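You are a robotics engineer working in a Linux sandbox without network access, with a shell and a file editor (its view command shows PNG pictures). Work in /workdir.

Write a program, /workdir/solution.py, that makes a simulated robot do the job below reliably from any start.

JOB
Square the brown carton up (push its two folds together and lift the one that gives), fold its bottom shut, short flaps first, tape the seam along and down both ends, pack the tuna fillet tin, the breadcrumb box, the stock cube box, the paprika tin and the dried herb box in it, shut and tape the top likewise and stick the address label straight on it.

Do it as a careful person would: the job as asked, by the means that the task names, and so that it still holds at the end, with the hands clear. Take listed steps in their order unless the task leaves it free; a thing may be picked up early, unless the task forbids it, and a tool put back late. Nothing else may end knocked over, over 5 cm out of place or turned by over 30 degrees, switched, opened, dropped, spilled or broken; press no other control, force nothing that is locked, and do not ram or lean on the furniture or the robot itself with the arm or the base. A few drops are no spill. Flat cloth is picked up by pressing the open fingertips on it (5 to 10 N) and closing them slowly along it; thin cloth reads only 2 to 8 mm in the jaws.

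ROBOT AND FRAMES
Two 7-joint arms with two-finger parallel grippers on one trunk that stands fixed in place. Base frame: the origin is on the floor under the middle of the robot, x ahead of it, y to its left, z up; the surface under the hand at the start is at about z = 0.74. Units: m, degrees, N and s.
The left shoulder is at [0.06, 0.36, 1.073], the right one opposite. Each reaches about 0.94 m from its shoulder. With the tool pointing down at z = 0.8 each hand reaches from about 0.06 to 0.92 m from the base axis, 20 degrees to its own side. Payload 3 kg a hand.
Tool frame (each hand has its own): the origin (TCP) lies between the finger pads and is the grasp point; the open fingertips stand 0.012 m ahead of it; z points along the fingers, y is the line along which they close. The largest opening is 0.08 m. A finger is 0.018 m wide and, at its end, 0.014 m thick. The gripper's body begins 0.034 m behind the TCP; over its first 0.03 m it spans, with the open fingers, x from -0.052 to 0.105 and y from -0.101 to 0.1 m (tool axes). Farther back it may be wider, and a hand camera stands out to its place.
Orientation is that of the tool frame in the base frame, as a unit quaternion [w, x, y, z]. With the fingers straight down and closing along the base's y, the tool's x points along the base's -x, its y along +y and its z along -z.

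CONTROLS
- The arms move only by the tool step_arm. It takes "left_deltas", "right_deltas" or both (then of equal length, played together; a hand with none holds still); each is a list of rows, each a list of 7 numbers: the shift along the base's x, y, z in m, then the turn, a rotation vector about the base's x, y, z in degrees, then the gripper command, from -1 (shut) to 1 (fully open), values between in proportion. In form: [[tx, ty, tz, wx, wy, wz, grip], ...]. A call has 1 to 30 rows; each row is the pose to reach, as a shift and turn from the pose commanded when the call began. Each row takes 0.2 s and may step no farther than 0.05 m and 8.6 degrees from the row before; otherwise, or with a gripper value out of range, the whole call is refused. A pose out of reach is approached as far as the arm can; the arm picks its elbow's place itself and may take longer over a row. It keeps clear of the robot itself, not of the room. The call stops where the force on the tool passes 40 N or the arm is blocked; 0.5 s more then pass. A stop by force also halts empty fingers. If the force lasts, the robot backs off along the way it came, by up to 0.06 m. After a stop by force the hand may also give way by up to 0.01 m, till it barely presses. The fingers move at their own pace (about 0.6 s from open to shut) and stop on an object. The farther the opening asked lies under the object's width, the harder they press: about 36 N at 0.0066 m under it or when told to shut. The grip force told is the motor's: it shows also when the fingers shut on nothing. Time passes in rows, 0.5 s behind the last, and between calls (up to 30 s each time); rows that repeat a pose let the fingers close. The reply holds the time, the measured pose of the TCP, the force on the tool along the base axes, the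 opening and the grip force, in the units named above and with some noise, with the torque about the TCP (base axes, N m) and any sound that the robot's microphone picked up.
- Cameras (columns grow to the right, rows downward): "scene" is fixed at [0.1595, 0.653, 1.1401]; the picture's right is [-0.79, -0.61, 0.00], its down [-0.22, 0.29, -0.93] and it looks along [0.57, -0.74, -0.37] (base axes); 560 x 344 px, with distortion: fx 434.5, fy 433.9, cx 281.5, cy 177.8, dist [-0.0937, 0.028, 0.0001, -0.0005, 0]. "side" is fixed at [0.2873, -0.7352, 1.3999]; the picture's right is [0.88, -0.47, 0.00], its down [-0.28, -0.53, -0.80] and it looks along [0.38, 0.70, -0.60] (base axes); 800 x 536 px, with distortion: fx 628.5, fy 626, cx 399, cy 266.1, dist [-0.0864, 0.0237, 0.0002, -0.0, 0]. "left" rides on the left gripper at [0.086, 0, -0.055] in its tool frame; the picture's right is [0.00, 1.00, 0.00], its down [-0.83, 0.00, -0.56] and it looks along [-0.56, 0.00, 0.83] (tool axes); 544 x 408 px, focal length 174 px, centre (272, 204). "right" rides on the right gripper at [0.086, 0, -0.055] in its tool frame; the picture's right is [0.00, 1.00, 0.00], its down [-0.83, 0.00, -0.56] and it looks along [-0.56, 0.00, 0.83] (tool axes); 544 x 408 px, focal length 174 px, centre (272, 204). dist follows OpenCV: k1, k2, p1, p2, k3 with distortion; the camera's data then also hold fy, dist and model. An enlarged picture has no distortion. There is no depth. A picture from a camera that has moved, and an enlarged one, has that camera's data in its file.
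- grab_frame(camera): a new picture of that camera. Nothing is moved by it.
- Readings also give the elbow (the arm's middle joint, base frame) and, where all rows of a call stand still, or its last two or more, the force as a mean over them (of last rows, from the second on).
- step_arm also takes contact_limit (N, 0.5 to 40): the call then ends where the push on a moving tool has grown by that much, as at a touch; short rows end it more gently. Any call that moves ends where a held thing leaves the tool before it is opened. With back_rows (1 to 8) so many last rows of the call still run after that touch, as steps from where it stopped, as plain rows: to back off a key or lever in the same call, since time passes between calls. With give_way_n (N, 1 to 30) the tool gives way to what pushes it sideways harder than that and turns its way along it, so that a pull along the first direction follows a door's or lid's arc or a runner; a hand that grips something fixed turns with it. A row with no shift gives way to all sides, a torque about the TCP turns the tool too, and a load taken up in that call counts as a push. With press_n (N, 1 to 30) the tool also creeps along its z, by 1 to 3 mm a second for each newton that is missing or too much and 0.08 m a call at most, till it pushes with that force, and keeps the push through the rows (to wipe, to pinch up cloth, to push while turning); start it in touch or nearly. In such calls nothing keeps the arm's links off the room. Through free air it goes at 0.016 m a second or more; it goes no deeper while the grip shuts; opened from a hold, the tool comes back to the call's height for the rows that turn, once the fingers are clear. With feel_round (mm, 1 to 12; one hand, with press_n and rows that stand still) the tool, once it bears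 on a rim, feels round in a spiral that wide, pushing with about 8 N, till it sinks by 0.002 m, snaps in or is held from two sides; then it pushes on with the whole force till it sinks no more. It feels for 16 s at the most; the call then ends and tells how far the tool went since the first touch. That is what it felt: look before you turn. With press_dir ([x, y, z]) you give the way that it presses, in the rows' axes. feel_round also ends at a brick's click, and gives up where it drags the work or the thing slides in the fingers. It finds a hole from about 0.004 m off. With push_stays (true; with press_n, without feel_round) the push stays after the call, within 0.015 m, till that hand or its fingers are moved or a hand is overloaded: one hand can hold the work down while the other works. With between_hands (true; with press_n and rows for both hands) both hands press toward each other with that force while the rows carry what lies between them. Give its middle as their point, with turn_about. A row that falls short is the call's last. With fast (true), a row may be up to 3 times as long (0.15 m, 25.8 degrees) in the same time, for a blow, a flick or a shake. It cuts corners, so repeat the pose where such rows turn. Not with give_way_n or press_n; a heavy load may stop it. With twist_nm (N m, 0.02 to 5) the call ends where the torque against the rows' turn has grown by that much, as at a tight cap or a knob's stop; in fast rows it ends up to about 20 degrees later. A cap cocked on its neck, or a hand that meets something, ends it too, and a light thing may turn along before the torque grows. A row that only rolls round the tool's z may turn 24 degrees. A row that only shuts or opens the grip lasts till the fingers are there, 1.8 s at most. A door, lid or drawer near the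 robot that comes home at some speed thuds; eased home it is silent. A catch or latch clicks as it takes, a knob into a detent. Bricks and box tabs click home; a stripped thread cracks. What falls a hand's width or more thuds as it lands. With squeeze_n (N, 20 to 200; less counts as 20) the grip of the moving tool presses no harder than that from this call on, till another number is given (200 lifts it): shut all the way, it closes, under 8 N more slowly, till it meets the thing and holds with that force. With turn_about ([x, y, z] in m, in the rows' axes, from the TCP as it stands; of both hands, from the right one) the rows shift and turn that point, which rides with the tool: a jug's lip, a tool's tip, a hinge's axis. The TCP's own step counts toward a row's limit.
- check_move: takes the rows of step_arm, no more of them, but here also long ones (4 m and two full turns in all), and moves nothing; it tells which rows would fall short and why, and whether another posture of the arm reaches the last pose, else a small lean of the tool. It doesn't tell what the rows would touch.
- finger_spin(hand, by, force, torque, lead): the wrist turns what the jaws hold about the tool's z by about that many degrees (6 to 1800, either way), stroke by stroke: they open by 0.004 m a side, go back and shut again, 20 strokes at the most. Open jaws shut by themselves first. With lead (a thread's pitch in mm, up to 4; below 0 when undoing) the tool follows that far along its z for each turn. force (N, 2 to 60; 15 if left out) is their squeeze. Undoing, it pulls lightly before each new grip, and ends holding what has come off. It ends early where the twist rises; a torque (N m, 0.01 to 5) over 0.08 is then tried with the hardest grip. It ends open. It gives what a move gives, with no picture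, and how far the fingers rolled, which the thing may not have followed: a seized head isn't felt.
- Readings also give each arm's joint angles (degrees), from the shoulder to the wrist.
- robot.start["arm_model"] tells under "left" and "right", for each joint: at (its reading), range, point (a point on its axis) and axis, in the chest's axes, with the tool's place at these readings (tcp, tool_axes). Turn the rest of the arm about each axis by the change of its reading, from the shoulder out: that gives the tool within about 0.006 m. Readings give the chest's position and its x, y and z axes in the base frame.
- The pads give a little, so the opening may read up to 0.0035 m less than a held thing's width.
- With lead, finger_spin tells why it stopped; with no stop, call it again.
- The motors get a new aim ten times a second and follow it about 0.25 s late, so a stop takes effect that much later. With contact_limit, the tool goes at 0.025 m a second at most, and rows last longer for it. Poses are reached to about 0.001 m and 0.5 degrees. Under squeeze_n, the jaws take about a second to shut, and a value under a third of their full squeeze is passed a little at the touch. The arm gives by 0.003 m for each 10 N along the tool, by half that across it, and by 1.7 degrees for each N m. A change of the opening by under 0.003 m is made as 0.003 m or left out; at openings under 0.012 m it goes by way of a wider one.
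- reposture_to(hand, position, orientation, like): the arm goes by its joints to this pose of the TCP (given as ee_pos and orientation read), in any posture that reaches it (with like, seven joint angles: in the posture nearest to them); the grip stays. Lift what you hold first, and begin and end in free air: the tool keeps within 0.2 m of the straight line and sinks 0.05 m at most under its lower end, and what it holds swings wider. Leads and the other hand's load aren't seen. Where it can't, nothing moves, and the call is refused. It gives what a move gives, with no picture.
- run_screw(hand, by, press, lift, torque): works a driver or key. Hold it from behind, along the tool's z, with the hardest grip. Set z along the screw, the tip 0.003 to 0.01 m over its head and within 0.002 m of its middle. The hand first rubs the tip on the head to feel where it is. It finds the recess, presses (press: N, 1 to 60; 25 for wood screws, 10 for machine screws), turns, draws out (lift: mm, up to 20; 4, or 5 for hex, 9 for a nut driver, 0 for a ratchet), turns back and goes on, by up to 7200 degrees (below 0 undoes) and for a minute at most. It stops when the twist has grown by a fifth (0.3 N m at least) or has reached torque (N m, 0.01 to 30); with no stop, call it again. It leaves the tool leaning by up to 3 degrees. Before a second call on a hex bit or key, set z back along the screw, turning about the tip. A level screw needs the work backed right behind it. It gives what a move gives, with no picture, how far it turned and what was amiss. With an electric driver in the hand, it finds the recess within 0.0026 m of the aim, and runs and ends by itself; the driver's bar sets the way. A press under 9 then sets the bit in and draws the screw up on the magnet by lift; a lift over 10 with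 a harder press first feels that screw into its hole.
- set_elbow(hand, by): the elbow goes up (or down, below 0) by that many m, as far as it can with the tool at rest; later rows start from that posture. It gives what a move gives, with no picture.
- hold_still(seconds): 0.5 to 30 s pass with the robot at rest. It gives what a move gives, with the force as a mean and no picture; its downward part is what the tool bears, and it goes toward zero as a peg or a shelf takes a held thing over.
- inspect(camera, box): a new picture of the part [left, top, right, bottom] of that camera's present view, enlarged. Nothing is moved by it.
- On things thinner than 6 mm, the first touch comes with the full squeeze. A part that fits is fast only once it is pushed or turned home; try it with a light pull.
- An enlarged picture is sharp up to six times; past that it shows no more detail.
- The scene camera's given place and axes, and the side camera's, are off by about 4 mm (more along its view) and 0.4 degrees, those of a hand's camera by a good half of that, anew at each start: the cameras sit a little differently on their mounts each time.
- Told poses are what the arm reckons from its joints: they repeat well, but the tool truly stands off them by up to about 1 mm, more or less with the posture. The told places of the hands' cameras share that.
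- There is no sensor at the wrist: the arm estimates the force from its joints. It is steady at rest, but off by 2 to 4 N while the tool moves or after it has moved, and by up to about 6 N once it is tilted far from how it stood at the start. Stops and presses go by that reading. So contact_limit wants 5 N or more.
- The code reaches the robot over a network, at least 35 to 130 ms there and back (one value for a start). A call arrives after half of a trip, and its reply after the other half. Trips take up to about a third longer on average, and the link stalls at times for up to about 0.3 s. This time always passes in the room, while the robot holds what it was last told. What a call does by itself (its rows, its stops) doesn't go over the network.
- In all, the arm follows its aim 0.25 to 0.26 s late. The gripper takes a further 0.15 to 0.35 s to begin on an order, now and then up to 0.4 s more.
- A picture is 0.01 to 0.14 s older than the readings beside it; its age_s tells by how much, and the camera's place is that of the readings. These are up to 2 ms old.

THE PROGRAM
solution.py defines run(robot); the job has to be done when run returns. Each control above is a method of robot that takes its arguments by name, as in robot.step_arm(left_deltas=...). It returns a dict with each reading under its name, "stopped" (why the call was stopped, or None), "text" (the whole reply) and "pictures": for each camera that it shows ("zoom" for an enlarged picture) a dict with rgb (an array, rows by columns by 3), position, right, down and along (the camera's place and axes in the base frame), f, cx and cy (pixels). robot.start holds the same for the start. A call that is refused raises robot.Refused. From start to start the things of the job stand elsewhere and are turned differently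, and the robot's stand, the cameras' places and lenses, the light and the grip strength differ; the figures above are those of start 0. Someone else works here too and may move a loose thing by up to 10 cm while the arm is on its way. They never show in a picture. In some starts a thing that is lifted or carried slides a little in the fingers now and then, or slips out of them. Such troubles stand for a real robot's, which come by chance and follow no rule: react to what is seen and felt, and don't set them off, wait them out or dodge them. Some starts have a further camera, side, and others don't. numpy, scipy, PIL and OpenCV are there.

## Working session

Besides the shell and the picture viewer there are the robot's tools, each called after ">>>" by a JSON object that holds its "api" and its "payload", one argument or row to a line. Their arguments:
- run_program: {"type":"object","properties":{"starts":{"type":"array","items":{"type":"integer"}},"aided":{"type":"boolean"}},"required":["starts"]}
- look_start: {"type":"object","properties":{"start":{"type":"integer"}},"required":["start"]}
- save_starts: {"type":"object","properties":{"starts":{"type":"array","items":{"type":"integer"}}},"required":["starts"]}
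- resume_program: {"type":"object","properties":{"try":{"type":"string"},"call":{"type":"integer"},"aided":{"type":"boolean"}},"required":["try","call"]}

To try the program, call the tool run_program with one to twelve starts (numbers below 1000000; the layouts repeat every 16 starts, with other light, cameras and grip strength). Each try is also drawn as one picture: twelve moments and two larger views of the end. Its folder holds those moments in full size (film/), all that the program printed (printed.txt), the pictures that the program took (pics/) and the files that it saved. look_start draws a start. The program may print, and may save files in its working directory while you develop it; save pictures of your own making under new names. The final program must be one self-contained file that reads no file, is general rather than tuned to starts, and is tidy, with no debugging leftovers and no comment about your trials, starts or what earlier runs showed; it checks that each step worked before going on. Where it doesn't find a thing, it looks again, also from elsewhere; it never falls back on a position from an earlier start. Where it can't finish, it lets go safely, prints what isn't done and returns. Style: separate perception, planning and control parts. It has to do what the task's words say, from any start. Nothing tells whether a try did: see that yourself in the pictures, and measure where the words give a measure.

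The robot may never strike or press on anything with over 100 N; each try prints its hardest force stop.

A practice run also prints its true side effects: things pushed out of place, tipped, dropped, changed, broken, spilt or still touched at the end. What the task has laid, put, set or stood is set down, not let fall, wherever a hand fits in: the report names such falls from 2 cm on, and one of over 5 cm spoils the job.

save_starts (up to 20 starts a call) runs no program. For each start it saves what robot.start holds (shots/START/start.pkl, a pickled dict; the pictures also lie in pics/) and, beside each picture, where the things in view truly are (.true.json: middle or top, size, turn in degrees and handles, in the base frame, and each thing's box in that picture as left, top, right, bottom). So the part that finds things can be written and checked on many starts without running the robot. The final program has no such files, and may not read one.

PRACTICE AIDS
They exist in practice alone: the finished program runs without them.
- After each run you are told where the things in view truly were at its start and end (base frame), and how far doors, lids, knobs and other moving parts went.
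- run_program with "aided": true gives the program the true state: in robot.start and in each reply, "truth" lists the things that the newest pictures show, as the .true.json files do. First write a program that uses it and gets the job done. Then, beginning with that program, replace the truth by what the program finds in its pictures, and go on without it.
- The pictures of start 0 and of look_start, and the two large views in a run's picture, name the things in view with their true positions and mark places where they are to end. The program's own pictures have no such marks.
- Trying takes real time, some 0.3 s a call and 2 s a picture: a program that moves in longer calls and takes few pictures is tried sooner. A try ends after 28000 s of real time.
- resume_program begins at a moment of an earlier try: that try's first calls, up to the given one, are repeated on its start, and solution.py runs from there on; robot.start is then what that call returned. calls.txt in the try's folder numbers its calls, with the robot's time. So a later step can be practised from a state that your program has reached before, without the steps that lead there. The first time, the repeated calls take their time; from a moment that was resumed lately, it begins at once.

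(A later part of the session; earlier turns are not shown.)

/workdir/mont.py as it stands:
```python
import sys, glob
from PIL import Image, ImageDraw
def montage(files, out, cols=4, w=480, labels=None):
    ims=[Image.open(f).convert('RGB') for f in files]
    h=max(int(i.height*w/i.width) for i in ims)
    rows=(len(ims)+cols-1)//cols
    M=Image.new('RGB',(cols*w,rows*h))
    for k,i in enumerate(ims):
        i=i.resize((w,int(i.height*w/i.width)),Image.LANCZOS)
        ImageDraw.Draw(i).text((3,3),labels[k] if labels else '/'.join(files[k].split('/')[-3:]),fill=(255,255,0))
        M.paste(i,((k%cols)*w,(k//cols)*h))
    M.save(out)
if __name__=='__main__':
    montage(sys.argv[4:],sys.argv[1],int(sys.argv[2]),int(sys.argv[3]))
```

```bash
cd /workdir; cat src/d_control.py dev/tail.py; cat dev/pr.sh
```

```text
# =============================================================================
# Control
# =============================================================================

BRISK = 0.04        # metres a row, through free air


class Stalled(Exception):
    """A step did not go as it should."""


def expect(condition, complaint):
    if not condition:
        raise Stalled(complaint)


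class Arms:
    """Takes the hands through poses and keeps their latest readings."""

    def __init__(self, robot):
        self.robot, self.reading, self.heard = robot, robot.start, ""
        self.aim = {hand: self.pose(hand) for hand in HANDS}
        self.adrift = set()         # hands whose commanded pose is only roughly known

    def pose(self, hand):
        frame = Rotation.from_quat(np.roll(self.reading[f"{hand}_orientation"], -1)).as_matrix()
        return Pose(np.array(self.reading[f"{hand}_ee_pos"]), frame, self.reading[f"{hand}_opening"])

    def force(self, hand):
        return np.array(self.reading[f"{hand}_wrist_force"])

    def move(self, hand, *poses, **options):
        return self.move_both(*({hand: pose} for pose in poses), **options)

    def shift(self, hand, *shifts, **options):
        return self.move(hand, *(shifted(self.aim[hand], shift) for shift in shifts), **options)

    def grip(self, hand, opening):
        self.move(hand, Pose(opening=opening), rest=4, step=0.01)
        return self.pose(hand).opening

    def move_both(self, *stages, step=BRISK, turn=7.5, rest=0, **options):
        """Go through stages of poses by hand; tells whether a touch that was asked for ended the move."""
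        rows = self.rows(stages, step, turn)
        rows += rows[-1:] * rest
        self.heard = ""
        while rows:
            count = next((i for i, row in enumerate(rows[:30]) for hand, pose in row.items()
                          if np.linalg.norm(turn_between(self.aim[hand].frame, pose.frame)) > 160), 30)
            if self.play(rows[:count], options):
                return True
            rows = rows[count:]
        if step >= BRISK and not options:
            for hand in self.adrift & set(stages[0]):
                self.take_measured(hand)
                self.adrift.remove(hand)
        return False

    def rows(self, stages, step, turn):
        now, rows = {hand: self.aim[hand] for hand in stages[0]}, []
        for stage in stages:
            goal = {hand: Pose(*(old if new is None else new for old, new in zip(now[hand], stage[hand]))) for hand in now}
            spans = {hand: np.array([np.r_[pose.point, attitude(hand, pose.frame)] for pose in (now[hand], goal[hand])])
                     for hand in now}
            count = int(max(max(np.linalg.norm(change[:3]) / step, (np.linalg.norm(change[3:6]) + abs(change[6])) / turn)
                            for change in (end - start for start, end in spans.values())) + 0.999) or 1
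            for index in range(1, count + 1):
                between = {hand: start + (end - start) * index / count for hand, (start, end) in spans.items()}
                rows.append({hand: Pose(values[:3], frame_of(values[3:]), goal[hand].opening)
                             for hand, values in between.items()})
            now = goal
        return rows

    def play(self, rows, options):
        deltas = {f"{hand}_deltas": [[*map(float, row[hand].point - self.aim[hand].point),
                                      *map(float, turn_between(self.aim[hand].frame, row[hand].frame)),
                                      float(np.clip(2 * row[hand].opening / OPEN - 1, -1, 1))] for row in rows]
                  for hand in rows[0]}
        try:
            self.reading = self.robot.step_arm(**deltas, **options)
        except self.robot.Refused as refusal:
            raise Stalled(f"a move was refused: {refusal}")
        text, stopped = self.reading["text"], self.reading["stopped"]
        self.heard += "".join(line for line in text.splitlines() if line.startswith("heard"))
        self.aim.update(rows[-1])
        short = "out of reach" in text and any(
            np.linalg.norm(self.pose(hand).point - self.aim[hand].point) > 0.004 for hand in rows[0])
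        if stopped or short or "press_n" in options:
            for hand in rows[0]:
                self.take_measured(hand)
        if stopped or "out of reach" in text or "press_n" in options:
            self.adrift.update(rows[0])
        expect(not short, "a pose was out of reach")
        expect(not stopped or "contact_limit" in options, stopped)
        return bool(stopped)

    def take_measured(self, hand):
        self.aim[hand] = self.pose(hand)._replace(opening=self.aim[hand].opening)

    def travel(self, goals, height=CRUISE):
        """Up to a height that clears what stands about, across, and down to these poses by hand."""
        def rising(hand):
            point = self.aim[hand].point
            return Pose(at_height(point, max(point[2], height)))

        self.move_both({hand: rising(hand) for hand in goals},
                       {hand: goal._replace(point=at_height(goal.point, max(goal.point[2], height)))
                        for hand, goal in goals.items()}, goals)


class Eyes:
    """Takes pictures with the cameras on the hands."""
    FINGER_ROW = 0.6        # share of the picture's height that lies above the fingers

    def __init__(self, arms):
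        self.arms = arms
        self.mounts = {hand: np.zeros(6) for hand in HANDS}
        self.gains, self.first = {}, {}

    def wide(self, hand):
        picture = self.arms.robot.grab_frame(camera=hand)["pictures"][hand]
        if hand not in self.gains:
            self.gains[hand] = white_balance(picture)
        view = View(picture, self.gains[hand], self.mounts[hand])
        self.first.setdefault(hand, (view, self.arms.pose(hand)))
        return view

    def zoom(self, hand, points):
        """An enlarged picture that takes these points in."""
        if hand not in self.first:
            self.wide(hand)
        (view, then), now = self.first[hand], self.arms.pose(hand)
        pixels = view.pixels(then.point + (points - now.point) @ now.frame @ then.frame.T)
        full = np.array(view.shape[::-1])
        low, high = np.clip([pixels.min(axis=0) - 6, pixels.max(axis=0) + 6], 0, full)
        size = full * np.clip(np.max((high - low) / full), 1 / 5, 1)
        corner = (low + high - size) / 2
        corner[1] = min(corner[1], max(high[1], self.FINGER_ROW * full[1]) - size[1])
        corner = np.clip(corner, 0, full - size)
        box = [int(round(value)) for value in (*corner, *(corner + size))]
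        return View(self.arms.robot.inspect(camera=hand, box=box)["pictures"]["zoom"], self.gains[hand], self.mounts[hand])

# ------------------------------ dev tail ------------------------------
import pickle, time as _time
np.set_printoptions(precision=3, suppress=True, linewidth=200)
DATA = []; TRUTH = {}; CALLS = [0]
class Spy:
    def __init__(s, r): s.r = r; s.start = r.start; s.Refused = r.Refused
    def __getattr__(s, n):
        def f(**k):
            CALLS[0] += 1
            out = getattr(s.r, n)(**k)
            if n in ('inspect', 'grab_frame'):
                TRUTH.clear(); TRUTH.update({t['name']: t for t in out.get('truth', [])})
                s.pic = next(iter(out['pictures'].values()))
            elif n in ('step_arm', 'reposture_to', 'set_elbow'):
                import traceback
                who = [f.name for f in traceback.extract_stack() if hasattr(Job, f.name)]
                H = [h for h in HANDS if h + '_deltas' in k or k.get('hand') == h]
                o = ' '.join(f"{h[0].upper()} p{np.array(out[h+'_ee_pos'])} F{np.round(out[h+'_wrist_force']).astype(int)} o{out[h+'_opening']*1000:.0f} q{','.join(str(round(q)) for q in out[h+'_joint angles'])}" for h in H)
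                ex = [l[:150] for l in out['text'].splitlines() if l.startswith('heard') or 'out of reach' in l or 'itself' in l]
                print(f"  [{CALLS[0]}] {who[-1] if who else ''} {o}", *ex, (out['stopped'] or '')[:90])
            return out
        return f
def true_carton(T, guess):
    F = {k.split()[2] + ' ' + k.split()[3]: t for k, t in T.items() if k.startswith('brown carton') and k.endswith('flap')}
    if 'brown carton' not in T: return None
    C = T['brown carton']; f = np.array(C['centre'])
    sk = T['brown carton right wall']['now'] if 'brown carton right wall' in T else (180 - T['brown carton back wall']['now'] if 'brown carton back wall' in T else None)
    if sk is None: return None
    u = heading(C['yaw'])
    if C['tilt'] < 30:
        m = f + u * WIDTH / 2 * cos(sk)
        return Carton(m[0], m[1], C['yaw'], sk, lying=True)
    on_flaps = f[2] > 0.83; end = 'bottom' if on_flaps else 'top'
    piv = {k.split()[0]: np.array(t['pivot']) for k, t in F.items()}
    for k, t in F.items():
        if k.endswith(end): piv[k.split()[0]] = np.array(t['pivot'])
    piv['front'] = f
    if 'brown carton back wall' in T: piv['back'] = np.array(T['brown carton back wall']['centre'])
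    m = (piv['front'] + piv['back']) / 2 if 'back' in piv else (piv['left'] + piv['right']) / 2
    yaw = wrap(C['yaw'], 180)
    s = (piv['front'] - m) * [1, 1, 0]; s = unit(s) * np.sign(s[1])
    sk = sk if (heading(yaw) @ s > 0) == (sk < 90) else 180 - sk
    folds = list(guess.flaps)
    for k, t in F.items():
        if k.endswith(end):
            d = np.array(t['pivot']) - m
            name = ('left' if d[1] > 0 else 'right') if k.split()[0] in ('front', 'back') else ('far' if d[0] > 0 else 'near')
            folds[WALLS.index(name)] = t['now']
    return Carton(m[0], m[1], yaw, sk, on_flaps=on_flaps, flaps=tuple(folds))
def show(c):
    return 'None' if c is None else f"({c.x:.4f},{c.y:.4f}) yaw {c.yaw:.1f} skew {c.skew:.1f} flaps {np.round(c.flaps).astype(int)}"
def dev_run(robot, first=0, last=99, oracle=False, save=True, setup=None):
    spy = Spy(robot); job = Job(spy); pics = []
    for name in ('wide', 'zoom'):
        def wrapit(orig):
            def f(hand, *a):
                v = orig(hand, *a); import traceback
                who = [f.name for f in traceback.extract_stack() if hasattr(Job, f.name)]
                pics.append(dict(TRUTH))
                if save: DATA.append(dict(call=CALLS[0], who=who, hand=hand, picture=v.picture, truth=dict(TRUTH), mount=job.eyes.mounts[hand], gains=job.eyes.gains[hand], pose=tuple(job.arms.pose(hand)), mat=job.mat))
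                return v
            return f
        setattr(job.eyes, name, wrapit(getattr(job.eyes, name)))
    def spy_locate(orig):
        def f(*a, **k):
            pics.clear(); n = len(DATA); guess = a[0] if a else Carton(0, 0, 0)
            try: c = orig(*a, **k)
            except Stalled as e:
                if not oracle: raise
                print('   locate stalled', e); c = None
            T = {}
            for t in pics: T.update(t)
            t = true_carton(T, guess) if T else None
            if T and t is None or (T and not t.lying and sum(k.endswith('flap') for k in T) < 4 and oracle):
                spy.grab_frame(camera='scene'); T.update(TRUTH); t = true_carton(T, guess)
            print(f'   LOCATE [{CALLS[0]}] seen', show(c), '| true', show(t))
            for d in DATA[n:]: d['guess'] = guess.__dict__; d['true'] = t and t.__dict__; d['group'] = n
            if oracle and t: job.carton = c = t
            return c
        return f
    job.locate = spy_locate(job.locate); job.locate_flat = spy_locate(job.locate_flat)
    if setup: setup(job)
    t0 = _time.time()
    try:
        steps = job.steps()
        for i, (title, step) in list(enumerate(steps))[first:last + 1]:
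            print(f'== {i} {title} [{CALLS[0]}] t={job.arms.reading["t"]} real {_time.time()-t0:.0f}')
            pickle.dump(dict(mat=job.mat, mounts=job.eyes.mounts, gains=job.eyes.gains, carton=job.carton and job.carton.__dict__, gun=job.gun and tuple(job.gun), goods=list(job.goods)), open(f'state{i}.pkl', 'wb'))
            if not attempt(job, title, step): break
        else:
            job.arms.travel({hand: parked(hand) for hand in HANDS}); print('FINISHED', CALLS[0])
    finally:
        if save: pickle.dump(DATA, open('data.pkl', 'wb'))
def resumed(path):
    def setup(job):
        S = pickle.load(open(path, 'rb')); job.mat = S['mat']; job.eyes.mounts = S['mounts']; job.eyes.gains = S['gains']
        job.carton = S['carton'] and Carton(**S['carton']); job.gun = Gun(*S['gun'])
        for h in HANDS:
            if job.arms.reading[h + '_grasp_force'] > 3: job.arms.aim[h] = job.arms.aim[h]._replace(opening=0.0)
        look = job.look_at_goods
        def first_look(wanted=None):
            fresh = not job.label; look(wanted)
            if fresh: job.goods = {n: b for n, b in job.goods.items() if n in S['goods']}
        job.look_at_goods = first_look
    return setup
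def attempt(job, title, step):
    try: step(); return True
    except Stalled as e:
        print('STALLED', title, e); return False
#!/bin/bash
# pr.sh run from to  : compact log lines
awk -v a=$2 -v b=$3 '{ if (match($0,/\[[0-9]+\]/)) n=substr($0,RSTART+1,RLENGTH-2)+0; if (n>=a && n<=b) print }' /workdir/runs/$1*/printed.txt | sed -E 's/ +/ /g; s/\[ /[/g; s/0\././g' | cut -c1-${4:-200}
```

```bash
cd /workdir; cat src/e_job.py
```

```text
# =============================================================================
# The job
# =============================================================================

class Job:
    """The steps of the job. Each begins with a look, so that it can be tried again."""

    def __init__(self, robot):
        self.arms = Arms(robot)
        self.eyes = Eyes(self.arms)
        self.mat = self.carton = self.gun = self.label = self.clutter = None
        self.goods = {}

    def steps(self):
        return [("look the bench over", self.survey),
                ("square the carton up", self.square_up),
                ("stand the carton on end", self.stand_up),
                ("fold the bottom's short flaps", self.fold_short_flaps),
                ("shut and tape the bottom", self.seal),
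                ("turn the carton over", self.turn_over),
                ("spread the top's long flaps", self.open_top),
                *((f"pack the {name}", partial(self.pack, name)) for name in GOODS),
                ("fold the top's short flaps", self.fold_short_flaps),
                ("shut and tape the top", self.seal),
                ("stick the label on", self.stick_label)]

    # ---- looking --------------------------------------------------------------------------------

    def survey(self):
        for y in (-0.3, -0.5, -0.15):
            self.arms.travel({"left": above(0.6, y + 0.45), "right": above(0.6, y)})
            views = [self.eyes.wide(hand) for hand in HANDS]
            self.mat = find_mat(views[1])
            if self.mat is not None:
                break
        expect(self.mat is not None, "the mat is not to be seen")
        self.arms.travel({hand: beside(hand, work_spot(self.mat)) for hand in HANDS})
        views += [self.eyes.zoom(hand, mat_box(self.mat).corners()) for hand in HANDS]
        self.eyes.mounts, self.mat = calibrate_mounts(views, HANDS * 2, self.mat)
        self.look_for_gun()
        self.look_at_goods()

    def search(self, hand, places, reach, find):
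        """Look at the bench round each place in turn, until the thing is found."""
        for x, y in places:
            self.arms.travel({hand: above(min(x - 0.04, 0.68), y)})
            found = find(self.eyes.zoom(hand, Box(np.array([x, y, TABLE + 0.04]), 0, (*reach, 0.08)).corners()))
            if found is not None:
                return found
        return None

    def look_for_gun(self):
        places = [(0.7, self.mat[1] - offset) for offset in (0.33, 0.42, 0.22)]
        self.gun = self.search("right", places, (0.42, 0.3), find_gun)
        expect(self.gun, "the tape gun is not to be seen")

    def look_at_goods(self, wanted=None):
        """Note where the goods, the label and the clutter are; look further until the wanted thing shows."""
        def note(view):
            found = {name: find_good(view, name) for name in self.goods}
            self.goods.update({name: box for name, box in found.items() if box})
            found["label"] = find_label(view, LABEL_HEIGHT)
            self.label = found["label"] or self.label
            if self.label and not self.clutter:
                self.clutter = Clutter(view, [*filter(None, self.goods.values()), *label_boxes(self.label), mat_box(self.mat)])
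            return found[wanted or "label"]

        if not self.label:
            self.goods = dict.fromkeys(GOODS)
        places = [(x, self.mat[1] + offset) for x, offset in ((0.73, 0.35), (0.66, 0.28), (0.73, 0.48), (0.6, 0.45))]
        expect(self.search("left", places, (0.44, 0.44), note), f"the {wanted or 'label'} is not to be seen")

    def obstacles(self, but=None):
        goods = [box for name, box in self.goods.items() if box and name != but]
        return [self.clutter, *gun_boxes(self.gun), *label_boxes(self.label), *goods]

    def locate(self, guess, hands=HANDS, skew_spread=3, fold_spread=15):
        """Find the carton, which has about this shape, from beside it."""
        self.arms.move_both({hand: beside(hand, guess.centre) for hand in hands})
        views = [self.eyes.zoom(hand, carton_strokes(guess)[:, 0]) for hand in hands]
        self.carton, support = fit_carton(views, guess, skew_spread, fold_spread)
        return self.carton

    def locate_flat(self):
        self.arms.travel({"right": above(0.62, self.mat[1])})
        views = [self.eyes.zoom("right", replace(mat_box(self.mat), size=(0.42, 0.5, 0)).corners())]
        guess = place_carton(views, Carton(*self.mat[:2], -90, FLAT_SKEW, lying=True), self.mat, 60)
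        self.carton, support = fit_carton(views, guess, 0.1, 0.1)
        expect(support > 0.5, "the flat carton is not to be seen")
        return self.carton

    # ---- squaring up ----------------------------------------------------------------------------

    def square_up(self):
        goal = plan_squaring(self.mat, self.obstacles())
        for _ in range(5):
            flat = self.locate_flat()
            if np.linalg.norm(flat.centre - goal.centre) < 0.007 and abs(flat.yaw - goal.yaw) < 2.5:
                break
            self.slide_flat(flat, goal)
        else:
            raise Stalled("the flat carton does not slide into place")
        arms, path = self.arms, Squaring(flat)
        apart = path.both(FLAT_SKEW, -0.013)
        arms.travel({hand: shifted(pose, Z * 0.012) for hand, pose in apart.items()})
        arms.move_both(apart, path.both(FLAT_SKEW, 0.016), step=0.004, rest=2)
        arms.move_both(*(path.both(angle, 0.016) for angle in (4, 6, 8, 10, 13, 16, 20)), step=0.003)
        expect(-arms.force("left") @ flat.along > 12, "the fold does not rise")
        arms.move_both(*(path.both(angle, np.interp(angle, (66, 72), (0.004, 0.002)), np.interp(angle, (66, 84), (0, 0.005)))
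                         for angle in range(24, 85, 6)), step=0.01, rest=1)
        arms.shift("left", Z * 0.003 - flat.along * 0.012, Z * 0.1 - flat.along * 0.05)
        arms.travel({"left": beside("left", flat.centre + Y * 0.1)})
        # Card springs back, so the folds are bent well past square.
        arms.move("right", *(path.right(angle, 0, np.interp(angle, (100, 125), (0.005, 0.007)))
                             for angle in (*range(90, 130, 6), 134)), step=0.015, rest=1)
        arms.move("right", *(path.right(angle, 0, np.interp(angle, (100, 125), (-0.003, 0.005)))
                             for angle in range(128, 73, -6)), step=0.015, rest=1)
        arms.shift("right", flat.along * 0.03 + Z * 0.05, flat.along * 0.03 + Z * 0.15)
        expect(self.locate(path.result(76), skew_spread=8).skew > 62, "the carton does not stay open")

    def slide_flat(self, flat, goal):
        arms = self.arms
        arms.travel({"right": Pose(at_height(flat.centre, MAT + 0.028), down(flat.yaw + 90), OPEN)})
        arms.move("right", Pose(), press_n=6, rest=8)
        point = at_height(goal.centre, arms.aim["right"].point[2])
        arms.move("right", Pose(point, down(goal.yaw + 90 + 0.06 * (goal.yaw - flat.yaw))), press_n=6, step=0.01, turn=2)
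        arms.shift("right", Z * 0.1)

    def stand_up(self):
        arms, lying, spot = self.arms, self.carton, work_spot(self.mat)
        _, pinch = pinch_of_flap(lying)
        back, under = -pinch.frame[:, 2], np.cross(pinch.frame[:, 2], lying.along)
        arms.travel({"left": beside("left", spot + Y * 0.15),
                     "right": shifted(pinch, under * 0.04 + back * 0.03)._replace(opening=OPEN)})
        arms.move("right", shifted(pinch, under * 0.035 - back * 0.012), shifted(pinch, under * 0.01 - back * 0.012), step=0.01)
        arms.move("right", shifted(pinch, under * 0.005 - back * 0.005)._replace(opening=0.03),
                  pinch._replace(opening=SHUT), step=0.002, rest=3)
        arms.move("right", *standing_up(lying))
        standing = Pose(spot - Y * (WIDTH + BOARD) / 2 + Z * (DEPTH + 2 * FLAP - TIP), down(6))
        arms.move("right", shifted(standing, Z * 0.027), rest=1)
        arms.move("right", standing, step=0.004, contact_limit=12)
        arms.grip("right", 0.04)
        arms.shift("right", Z * 0.07)
        self.locate(Carton(*spot[:2], 6, lying.skew, on_flaps=True).with_folds(right=-20))

    # ---- flaps ----------------------------------------------------------------------------------

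    def spread_long_flaps(self, angle):
        """Bend both long flaps outward, so that a hand has room between them."""
        def fingers(angle, radius, gap=0.0):
            return {hand: spreading(self.carton, hand, angle, radius, gap) for hand in HANDS}

        inside = fingers(0, 0.058, 0.012)
        self.arms.move_both({hand: shifted(pose, Z * 0.055) for hand, pose in inside.items()}, inside)
        self.arms.move_both(*(fingers(bend, np.interp(bend, (60, 70), (0.058, 0.05))) for bend in (*range(0, angle, 10), angle)),
                            step=0.008, rest=1)
        sprung = 0.55 * (angle - 8)
        self.arms.move_both(*(fingers(bend, 0.055) for bend in np.arange(angle - 10, sprung - 20, -10)), step=0.015)
        self.arms.move_both({hand: shifted(self.arms.aim[hand], Z * 0.08 + Y * SIDE[hand] * 0.02) for hand in HANDS})
        self.locate(self.carton.with_folds(left=-sprung, right=-sprung))

    def open_top(self):
        self.spread_long_flaps(165)
        expect(max(self.carton.fold(hand) for hand in HANDS) < -70, "the long flaps do not stay spread")

    def fold_short_flaps(self):
        self.locate(self.carton)
        if max(self.carton.fold(hand) for hand in HANDS) > -25:
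            self.spread_long_flaps(80)
        for name in ("near", "far"):
            carton, start = self.carton, self.carton.fold(name)
            tips = [folding_short(carton, name, angle)
                    for angle in (start, *(a for a in (5, 10, 15, 22, *range(30, 121, 10), 125) if a > start + 2))]
            self.arms.move("right", shifted(tips[0], Z * 0.04), shifted(tips[0], Z * 0.008), rest=2)
            self.arms.move("right", *tips, step=0.006, rest=1)
            self.arms.move("right", *(folding_short(carton, name, angle) for angle in range(120, 49, -10)), step=0.012)
            self.arms.shift("right", Z * 0.09)
            self.locate(replace(carton.with_folds(**{name: 62}), skew=max(carton.skew, 86)))
            expect(self.carton.fold(name) > 48, f"the {name} flap does not stay folded")

    def fold_long_flap(self, hand, offset=0.0):
        carton, start = self.carton, self.carton.fold(hand)
        outward = carton.wall(hand)[1]
        behind = folding_long(carton, hand, start - 21, offset)
        self.arms.move(hand, shifted(behind, Z * 0.12 + outward * 0.06), shifted(behind, outward * 0.05), behind)
        self.arms.move(hand, *(folding_long(carton, hand, angle, offset) for angle in np.arange(90, start - 15, -10)[::-1]),
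                       step=0.009, rest=1)

    def shut_long_flaps(self):
        """Fold the long flaps over the short ones; the left hand ends holding both down at the near end."""
        arms, carton = self.arms, self.carton
        hold = holding_short(carton)
        arms.move("right", shifted(hold, Z * 0.1), shifted(hold, Z * 0.045))
        arms.move("right", hold, step=0.008, rest=1)
        self.fold_long_flap("left")
        arms.shift("right", Z * 0.12, Z * 0.12 - carton.across * 0.15)
        self.fold_long_flap("right", 0.05)
        arms.move("right", folding_long(carton, "right", 96, 0.05), step=0.004)
        arms.move("left", on_lid(carton, -0.04, 0.027, 0.002), on_lid(carton, -0.06, 0.02, 0.002, 20),
                  on_lid(carton, -0.07, 0, 0.002, 45), step=0.01, turn=4)
        arms.move("left", on_lid(carton, -0.07, 0, -0.006, 45), step=0.004, rest=1)
        arms.shift("right", Z * 0.08 - carton.across * 0.08)
        self.locate(replace(carton, flaps=(90,) * 4), ["right"], fold_spread=3)

    # ---- taping ---------------------------------------------------------------------------------

    def seal(self):
        self.shut_long_flaps()
        rest = self.take_gun()
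        self.lay_tape()
        self.put_gun_back(rest)
        self.arms.shift("left", (Z + Y) * 0.05, Z * 0.12 + Y * 0.12)
        carton = self.locate(self.carton)
        expect(min(carton.fold(hand) for hand in HANDS) > 83, "the flaps do not stay shut")

    def take_gun(self):
        """Gives the pose in which the gun lay."""
        arms = self.arms
        self.look_for_gun()
        for _ in range(4):
            seen, grasp = self.gun, gun_grasp(self.gun)
            arms.travel({"right": shifted(grasp, Z * 0.15 - heading(seen.yaw) * 0.01)})
            self.gun = find_gun(self.eyes.zoom("right", Box(seen.hub - heading(seen.yaw) * 0.05, seen.yaw, (0.24, 0.2, 0)).corners()))
            if self.gun is None:
                self.look_for_gun()
            elif np.linalg.norm(self.gun.hub - seen.hub) < 0.01:
                grasp = gun_grasp(self.gun)
                arms.move("right", shifted(grasp, Z * 0.045))
                if not arms.move("right", grasp, step=0.004, contact_limit=10) and 0.016 < arms.grip("right", SHUT) < 0.027:
                    arms.shift("right", Z * 0.25)
                    return grasp
                arms.grip("right", grasp.opening)
        raise Stalled("the tape gun cannot be grasped")

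    def put_gun_back(self, rest):
        arms = self.arms
        arms.move("right", Pose(gun_swing(self.carton), rest.frame), Pose(rest.point + Z * 0.2), Pose(rest.point + Z * 0.02))
        arms.move("right", Pose(rest.point), step=0.004, contact_limit=12)
        arms.grip("right", rest.opening)
        arms.shift("right", Z * 0.25)

    def roll(self, *places, step=0.005):
        """Take the roller through these places; tells whether tape came off the roll."""
        self.arms.move("right", *(rolling(self.carton, *place) for place in places), step=step, turn=4)
        return "rip" in self.arms.heard

    def start_strip(self, place, inward, depth):
        """Ease the roller against the card until it lays tape; gives a place just deeper than that."""
        for travelled in np.arange(0, depth, 0.002):
            if self.roll(np.add(place, np.multiply(inward, travelled))):
                return np.add(place, np.multiply(inward, travelled + 0.001))
        raise Stalled("the tape does not take")

    def roll_along_top(self, place, until, lean):
        """Roll toward the robot, bearing down more wherever the roll falls silent."""
        silent, count = 0.0, int((place[0] - until) / 0.012) + 1
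        stride = np.array([until - place[0], 0, lean - place[2]]) / count
        for _ in range(count):
            place = place + stride
            silent = 0.0 if self.roll(place, step=0.007) else silent - stride[0]
            if silent > 0.03:
                place, silent = self.start_strip(place, (0, -1, 0), 0.008), 0.0
        return place

    def lay_tape(self):
        """Up the far wall, along the seam, down the near wall, and cut."""
        arms, carton = self.arms, self.carton
        ready = rolling(carton, END + 0.022, 0.03, 5)
        arms.move("right", Pose(gun_swing(carton)), Pose(frame=ready.frame), shifted(ready, -carton.across * 0.03),
                  rolling(carton, END + 0.022, -0.04, 5), rest=1)
        along, _, _ = self.start_strip((END + 0.014, -0.04, 5), (-1, 0, 0), 0.02)
        self.roll((along, -0.04, 5), (along, -0.007, 5), (along + 0.009, -0.002, 5), (along + 0.006, 0.012, 10),
                  (END, 0.016, 15), (END - 0.012, 0.016, 25))
        place = self.start_strip((END - 0.012, 0.013, 25), (0, -1, 0), 0.016)
        place = self.roll_along_top(place, 0.02, 25)
        side = on_lid(carton, 0.02, 0.055, 0.004)
        arms.shift("left", Z * 0.02, Z * 0.05 + carton.across * 0.1)
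        arms.move("left", shifted(side, Z * 0.03 + carton.across * 0.06), side)
        arms.move("left", Pose(), press_n=14, press_dir=[0, 0, -1], push_stays=True, rest=8)
        place = self.roll_along_top(place, -0.04, 50)
        _, height, _ = self.roll_along_top(place, 0.004 - END, 50)
        self.roll((0.004 - END, height + 0.009, 50), (-END - 0.02, height + 0.009, 50),
                  (-END - 0.029, 0.004, 50), (-END - 0.029, -0.018, 50))
        along, _, _ = self.start_strip((-END - 0.021, -0.018, 50), (1, 0, 0), 0.024)
        self.roll((along, -0.012, 50), (along, -0.043, 50))
        for lean in range(46, 25, -4):
            self.roll((along, -0.043, lean))
            if "snap" in arms.heard:
                break
        cut = "snap" in arms.heard
        self.roll((along - 0.045, -0.043, lean), step=0.01)
        arms.shift("right", Z * 0.12 - carton.across * 0.17)
        expect(cut, "the tape does not part on the blade")

    # ---- turning over ---------------------------------------------------------------------------

    def turn_over(self):
        carton, spot = self.carton, work_spot(self.mat)
        on_end = spot + X * 0.01 + Z * (END - BOARD / 2)
        self.turn_quarter(carton.centre - carton.along * 0.03, carton.yaw, -50, on_end + Z * 0.03)
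        upright = Carton(*spot[:2], 0, 180 - carton.skew)
        self.turn_quarter(on_end + [-0.024, 0, 0.04], 0, -80, upright.centre + [0.04, 0, 0.0255])
        self.locate(upright)

    def turn_quarter(self, start, yaw, roll, goal):
        """Clamp the long walls at one point, tip the carton away from the robot, and set that point down at the goal."""
        def raised(poses, height):
            return {hand: shifted(pose, Z * height) for hand, pose in poses.items()}

        arms, squeeze, lift = self.arms, -0.004, MAT + 0.195
        arms.move_both(raised(clamping(start, yaw, roll, 0.045), 0.08), clamping(start, yaw, roll, 0.016))
        arms.move_both(clamping(start, yaw, roll, squeeze), step=0.005, rest=1)
        expect((arms.force("left") - arms.force("right"))[1] > 6, "the hands do not meet the carton")
        arms.move_both(*(clamping(at_height(start + (goal - start) * share, lift), yaw * (1 - share), roll + 90 * share, squeeze)
                         for share in np.linspace(0, 1, 7)), clamping(goal + Z * 0.01, 0, roll + 90, squeeze), step=0.02, turn=5)
        arms.move_both(clamping(goal, 0, roll + 90, squeeze), clamping(goal, 0, roll + 90, 0.012), step=0.004)
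        arms.move_both(raised(clamping(goal, 0, roll + 90, 0.047), 0.08))

    # ---- packing --------------------------------------------------------------------------------

    def pack(self, name):
        for _ in range(8):
            self.arms.travel({"right": parked("right")})
            self.look_at_goods(name)
            obstacles = self.obstacles(but=name) + carton_boxes(self.carton)
            kind, plan = plan_packing(name, self.goods[name], self.carton, obstacles)
            expect(plan, "no hand can get at it")
            plan = self.close_in(name, plan)
            if plan and kind == "drag":
                self.drag(plan)
            elif plan and self.pick(name, plan):
                self.put(plan, kind == "pack")
                if kind == "pack":
                    del self.goods[name]
                    return
        raise Stalled("it cannot be grasped")

    def close_in(self, name, plan):
        """Hover over a thing and correct the plan by a close look; gives None if the thing has moved."""
        box = self.goods[name]
        if plan.hand == "right":
            self.arms.travel({"left": parked("left")})
        self.arms.travel({plan.hand: shifted(plan.grasp, -plan.grasp.frame[:, 2] * 0.11)}, CARRY + 0.06)
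        seen = find_good(self.eyes.zoom(plan.hand, replace(box, size=tuple(np.add(box.size, (0.04, 0.04, 0)))).corners()), name)
        if seen is None or np.linalg.norm(seen.centre - box.centre) > 0.008:
            return None
        return plan._replace(grasp=carried(plan.grasp, box, replace(seen, yaw=box.yaw + wrap(seen.yaw - box.yaw, 180))))

    def drag(self, plan):
        arms, (_, hand, press, release) = self.arms, plan
        arms.move(hand, shifted(press, -press.frame[:, 2] * 0.03), shifted(press, Z * 0.004))
        arms.move(hand, Pose(), press_n=5, press_dir=[0, 0, -1], rest=6)
        arms.move(hand, Pose(at_height(release.point, arms.aim[hand].point[2])), press_n=5, press_dir=[0, 0, -1], step=0.008)
        arms.shift(hand, Z * 0.01, Z * 0.01 - press.frame[:, 2] * 0.1)

    def pick(self, name, plan):
        arms, (_, hand, grasp, _) = self.arms, plan
        back, width = -grasp.frame[:, 2], grasp.opening - 0.014
        arms.move(hand, shifted(grasp, back * 0.025))
        held = not arms.move(hand, grasp, step=0.004, contact_limit=10) and abs(arms.grip(hand, SHUT) - width) < 0.006
        if not held:
            arms.grip(hand, grasp.opening)
        arms.move(hand, Pose(grasp.point + Z * 0.01), Pose(grasp.point + Z * 0.01 + back * 0.07), step=0.02)
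        return held

    def put(self, plan, inside):
        arms, (_, hand, _, release) = self.arms, plan
        over = Pose(at_height(release.point, CARRY), release.frame)
        entry = shifted(over, self.carton.across * 0.16) if inside else over
        arms.travel({hand: entry}, CARRY)
        arms.move(hand, over, Pose(release.point + Z * 0.015))
        arms.move(hand, Pose(release.point), step=0.004, contact_limit=10)
        arms.grip(hand, release.opening - 0.004)
        arms.move(hand, Pose(release.point - release.frame[:, 2] * 0.11))

    # ---- label ----------------------------------------------------------------------------------

    def stick_label(self):
        arms = self.arms
        self.look_at_goods()
        grasp, ahead = label_grasp(self.label), heading(self.label.yaw)
        arms.travel({"left": shifted(grasp, Z * 0.06 - ahead * 0.08)})
        arms.move("left", shifted(grasp, -ahead * 0.04))
        arms.move("left", grasp, step=0.008, rest=1)
        arms.grip("left", SHUT)
        arms.shift("left", Z * 0.01 - ahead * 0.02, Z * 0.04 - ahead * 0.05, Z * 0.1 - ahead * 0.1, step=0.006)
        carton = self.locate(self.carton, ["right"], fold_spread=1)
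        arms.travel({"right": parked("right")})
        path = laying_label(carton)
        arms.travel({"left": shifted(path[0], Z * 0.04 - carton.along * 0.018)}, carton.lid[2] + 0.15)
        arms.move("left", *path, step=0.005)
        arms.grip("left", 0.012)
        arms.shift("left", -carton.along * 0.03, step=0.003)
        arms.shift("left", Z * 0.05 - carton.along * 0.06, step=0.01)
        arms.travel({"left": parked("left")})
        for along in (0.04, 0, -0.04):
            dab = Pose(label_place(carton) + carton.along * along + Z * TIP, down(carton.yaw), 0.03)
            arms.travel({"right": shifted(dab, Z * 0.01)}, carton.lid[2] + 0.03)
            arms.move("right", shifted(dab, -Z * 0.003), step=0.004, rest=1)
        arms.travel({"right": above(carton.x, carton.y)})
        label = find_label(self.eyes.zoom("right", carton_strokes(carton)[:, 0]), carton.lid[2])
        expect(label and abs(label.yaw - carton.yaw) < 6, "the label does not lie straight on the carton")

    # ---- when a step stalls ---------------------------------------------------------------------

    def let_go(self):
        for hand in HANDS:
            self.arms.shift(hand, Z * 0.02)
        self.arms.travel({hand: parked(hand) for hand in HANDS})


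def run(robot):
    job = Job(robot)
    steps = job.steps()
    for index, (title, step) in enumerate(steps):
        try:
            step()
        except Stalled as trouble:
            print(f"Could not {title}: {trouble}.")
            job.let_go()
            print("Not done: " + "; ".join(title for title, _ in steps[index:]) + ".")
            return
    job.arms.travel({hand: parked(hand) for hand in HANDS})
    print("The carton is packed, taped and labelled.")
```

```bash
cd /workdir; ls runs/064_start14 runs/064_start14/film runs/064_start14/pics; cat runs/064_start14/printed.txt | cut -c1-220; dev/pr.sh 063 36 50
```

```text
runs/064_start14:
calls.txt
data.pkl
film
film.png
pics
printed.txt
solution.py
state2.pkl
state3.pkl

runs/064_start14/film:
00_0s.png
01_8s.png
02_24s.png
03_30s.png
04_47s.png
05_54s.png
06_66s.png
07_72s.png
08_87s.png
09_95s.png
10_109s.png
11_109s.png

runs/064_start14/pics:
049_zoom.json
049_zoom.png
062_left.json
062_left.png
063_zoom.json
063_zoom.png
064_right.json
064_right.png
065_zoom.json
065_zoom.png
== 2 stand the carton on end [0] t=79.7 real 0
  [1] stand_up L p[0.639 0.004 1.11 ] F[ 2 -1  0] o80 q-20,27,58,94,-7,60,-55 R p[ 0.479 -0.408  0.937] F[ 0 -4  2] o80 q45,-6,-55,172,-3,-30,-96 
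  [2] stand_up R p[ 0.529 -0.41   0.926] F[ 0 -4  0] o80 q-50,7,42,163,-1,-30,-97 
  [3] stand_up R p[ 0.529 -0.41   0.941] F[ 0 -4  1] o0 q-53,2,43,164,-9,-27,-89 
  [4] stand_up R p[ 0.69  -0.416  1.016] F[0 0 1] o0 q36,24,-46,103,20,62,-106 
  [5] stand_up R p[ 0.638 -0.391  0.998] F[2 0 1] o0 q57,21,-64,117,23,56,-25 
  [6] stand_up R p[ 0.637 -0.392  0.971] F[2 2 2] o0 q54,23,-61,118,26,53,-27 
  [7] stand_up R p[ 0.638 -0.391  0.97 ] F[2 0 2] o40 q54,23,-61,118,26,53,-27 
  [8] stand_up R p[ 0.638 -0.392  1.04 ] F[ 2  0 -1] o40 q61,17,-68,114,18,60,-22 
  [9] locate L p[ 0.639 -0.145  1.111] F[2 0 0] o80 q7,43,48,68,-17,67,-42 R p[ 0.638 -0.484  1.11 ] F[1 0 0] o80 q30,15,-54,100,31,82,-122 
   LOCATE [13] seen (0.6386,-0.3162) yaw 5.7 skew 76.4 flaps [  1  -4  -8 -22] | true (0.6600,-0.4150) yaw -90.0 skew 74.5 flaps [0 0 0 0]
== 3 fold the bottom's short flaps [13] t=106.5 real 36
  [14] locate L p[ 0.651 -0.208  1.11 ] F[ 3 -1  1] o80 q31,63,41,23,-22,84,-44 R p[ 0.653 -0.552  1.11 ] F[0 1 1] o80 q18,24,-52,89,36,88,-128 left hand out of reach, approached as far as the arm can: row 2 (row 2: the 
   locate stalled a pose was out of reach
   LOCATE [14] seen None | true None
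solution.py:59: RuntimeWarning: invalid value encountered in divide
  return np.asarray(vector, float) / np.linalg.norm(vector)
Traceback (most recent call last):
  File "solution.py", line 1661, in run
    def run(robot): dev_run(robot, first=2,oracle=True,setup=resumed("/workdir/runs/063_start14/state2.pkl"))
                    ~~~~~~~^^^^^^^^^^^^^^^^^^^^^^^^^^^^^^^^^^^^^^^^^^^^^^^^^^^^^^^^^^^^^^^^^^^^^^^^^^^^^^^^^^
  File "solution.py", line 1639, in dev_run
    if not attempt(job, title, step): break
           ~~~~~~~^^^^^^^^^^^^^^^^^^
  File "solution.py", line 1657, in attempt
    try: step(); return True
         ~~~~^^
  File "solution.py", line 1294, in fold_short_flaps
    self.spread_long_flaps(80)
    ~~~~~~~~~~~~~~~~~~~~~~^^^^
  File "solution.py", line 1279, in spread_long_flaps
    self.arms.move_both({hand: shifted(pose, Z * 0.055) for hand, pose in inside.items()}, inside)
    ~~~~~~~~~~~~~~~~~~~^^^^^^^^^^^^^^^^^^^^^^^^^^^^^^^^^^^^^^^^^^^^^^^^^^^^^^^^^^^^^^^^^^^^^^^^^^^
  File "solution.py", line 1026, in move_both
    rows = self.rows(stages, step, turn)
  File "solution.py", line 1047, in rows
    count = int(max(max(np.linalg.norm(change[:3]) / step, (np.linalg.norm(change[3:6]) + abs(change[6])) / turn)
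            ~~~^^^^^^^^^^^^^^^^^^^^^^^^^^^^^^^^^^^^^^^^^^^^^^^^^^^^^^^^^^^^^^^^^^^^^^^^^^^^^^^^^^^^^^^^^^^^^^^^^^
ValueError: cannot convert float NaN to integer
 LOCATE [37] seen (.6166,-.4138) yaw -91.9 skew 76.2 flaps [5 1 1 -8] | true (.6164,-.4135) yaw -92.0 skew 76.5 flaps [0 0 0 0]
== 2 stand the carton on end [37] t=79.4 real 80
 [38] stand_up L p[.638 .005 1.11 ] F[1 -1 0] o80 q-20,27,58,95,-6,59,-55 R p[.448 -.408 1.027] F[1 -5 2] o80 q-49,-54,58,170,134,32,-191 
 [39] stand_up R p[.51 -.41 .913] F[1 -4 1] o80 q-81,-64,98,161,160,50,-191 
 [40] stand_up R p[.517 -.41 .927] F[1 -5 1] o5 q-81,-64,95,160,158,50,-190 
 [41] stand_up R p[.691 -.415 1.016] F[1 0 1] o3 q-122,-56,95,100,57,79,-126 
 [42] stand_up R p[.639 -.392 .999] F[1 0 0] o3 q-111,-66,86,112,66,84,-49 
 [43] stand_up R p[.639 -.392 .986] F[1 0 0] o3 q-112,-67,87,112,67,84,-50 stopped in row 5 (right hand): the force on the tool changed by as much as was asked; the 
 [44] stand_up R p[.639 -.392 .986] F[1 0 0] o40 q-112,-67,87,112,67,84,-50 
 [45] stand_up R p[.639 -.392 1.056] F[2 0 1] o40 q-111,-63,81,108,62,89,-48 
 [46] locate L p[.639 -.144 1.11 ] F[2 1 1] o80 q7,42,48,69,-18,66,-42 R p[.638 -.484 1.11 ] F[1 1 1] o80 q-132,-39,94,97,53,95,-134 
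 LOCATE [48] seen (.6340,-.3189) yaw 6.0 skew 75.3 flaps [1 -1 1 0] | true (.6335,-.3180) yaw 6.0 skew 75.2 flaps [0 0 0 0]
== 3 fold the bottom's short flaps [48] t=102.6 real 118
 [49] locate L p[.634 -.147 1.11 ] F[2 -2 1] o80 q7,42,49,70,-17,65,-41 R p[.633 -.488 1.11 ] F[2 1 0] o80 q-132,-38,94,98,53,95,-134 
```

```bash
cd /workdir; python mont.py v/a.png 2 700 runs/064_start14/film/06_66s.png runs/064_start14/film/07_72s.png runs/064_start14/film/08_87s.png runs/064_start14/film/09_95s.png; grep -n "def stand" -A32 dev/steps.py | head -80
```

```text
43:def stand(b,c,u,w,goal,log=lambda t:None):
44-    """c front wall centre on mat"""
45-    hinge=c+u*0.012-w*0.0455+Z*0.153
46-    def tool(p): return frame(w*np.sin(np.radians(p))-Z*np.cos(np.radians(p)),x=u)
47-    R=tool(60); P=hinge-R[:,2]*0.063; n=w*0.5+Z*0.866
48-    b.mv('right',(P+Z*0.15,down(0),0.08),(P+Z*0.14,down(80)),(P-R[:,2]*0.08+Z*0.06,R,0.08),(P-R[:,2]*0.05-n*0.015,),(P-n*0.015,))
49-    b.mv('right',(P-n*0.01,None,0.03),(P,None,0.0),v=0.003,hold=3); log('pinched')
50-    # turn about the far lower edge, which slides toward the robot
51-    far=c+u*0.012+w*0.1205
52-    W=[]
53-    for a in range(10,91,10):
54-        Q=rot(-u,a); p=np.interp(a,[0,30,90],[60,60,0])
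55-        H=far-w*0.2*a/90+Z*0.012*min(1,a/20)+Q@(hinge-far); R=tool(p)
56-        W.append((H-R[:,2]*0.063,R))
57-    b.mv('right',*W[:4]); log(40)
58-    b.mv('right',*W[4:],hold=1); log(90)
59-    R=down(6); P=np.array([goal[0],goal[1]-0.076,MAT+0.241-0.010])
60-    b.mv('right',(P+Z*0.025,R),hold=1); log('turned')
61-    b.mv('right',(P,),v=0.005,hold=1); log('down')
62-    b.mv('right',(None,None,0.04),hold=3); b.mv('right',(P+Z*0.06,)); log('let go')
63-def gather(b,P=(0.67,-0.17,0.87)):
64-    T={}
65-    for cam in('scene','side'):
66-        b.at(cam,np.array(P),0.3); T.update(b.truth)
67-    return T
68-def upright(b):
69-    """centre (xy of the tube's axis, z of the walls' middle), long axis a (toward +x), skew direction of short walls s (toward +y)"""
70-    T=gather(b); C=T['brown carton']; f=np.array(C['centre'])
71-    k=np.array(T['brown carton back wall']['centre']); m=(f+k)/2
72-    y=np.radians(C['yaw']); a=np.array([np.cos(y),np.sin(y),0]); a=a*np.sign(a[0])
73-    s=unit((f-k)*[1,1,0]); s=s*np.sign(s[1])
74-    print('   upright',m,np.degrees(np.arctan2(a[1],a[0])).round(1),np.degrees(np.arccos(a@s)).round(1),{n[13:]:t['now'] for n,t in T.items() if 'flap' in n and abs(t['now'])>3})
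75-    return m,a,s
```

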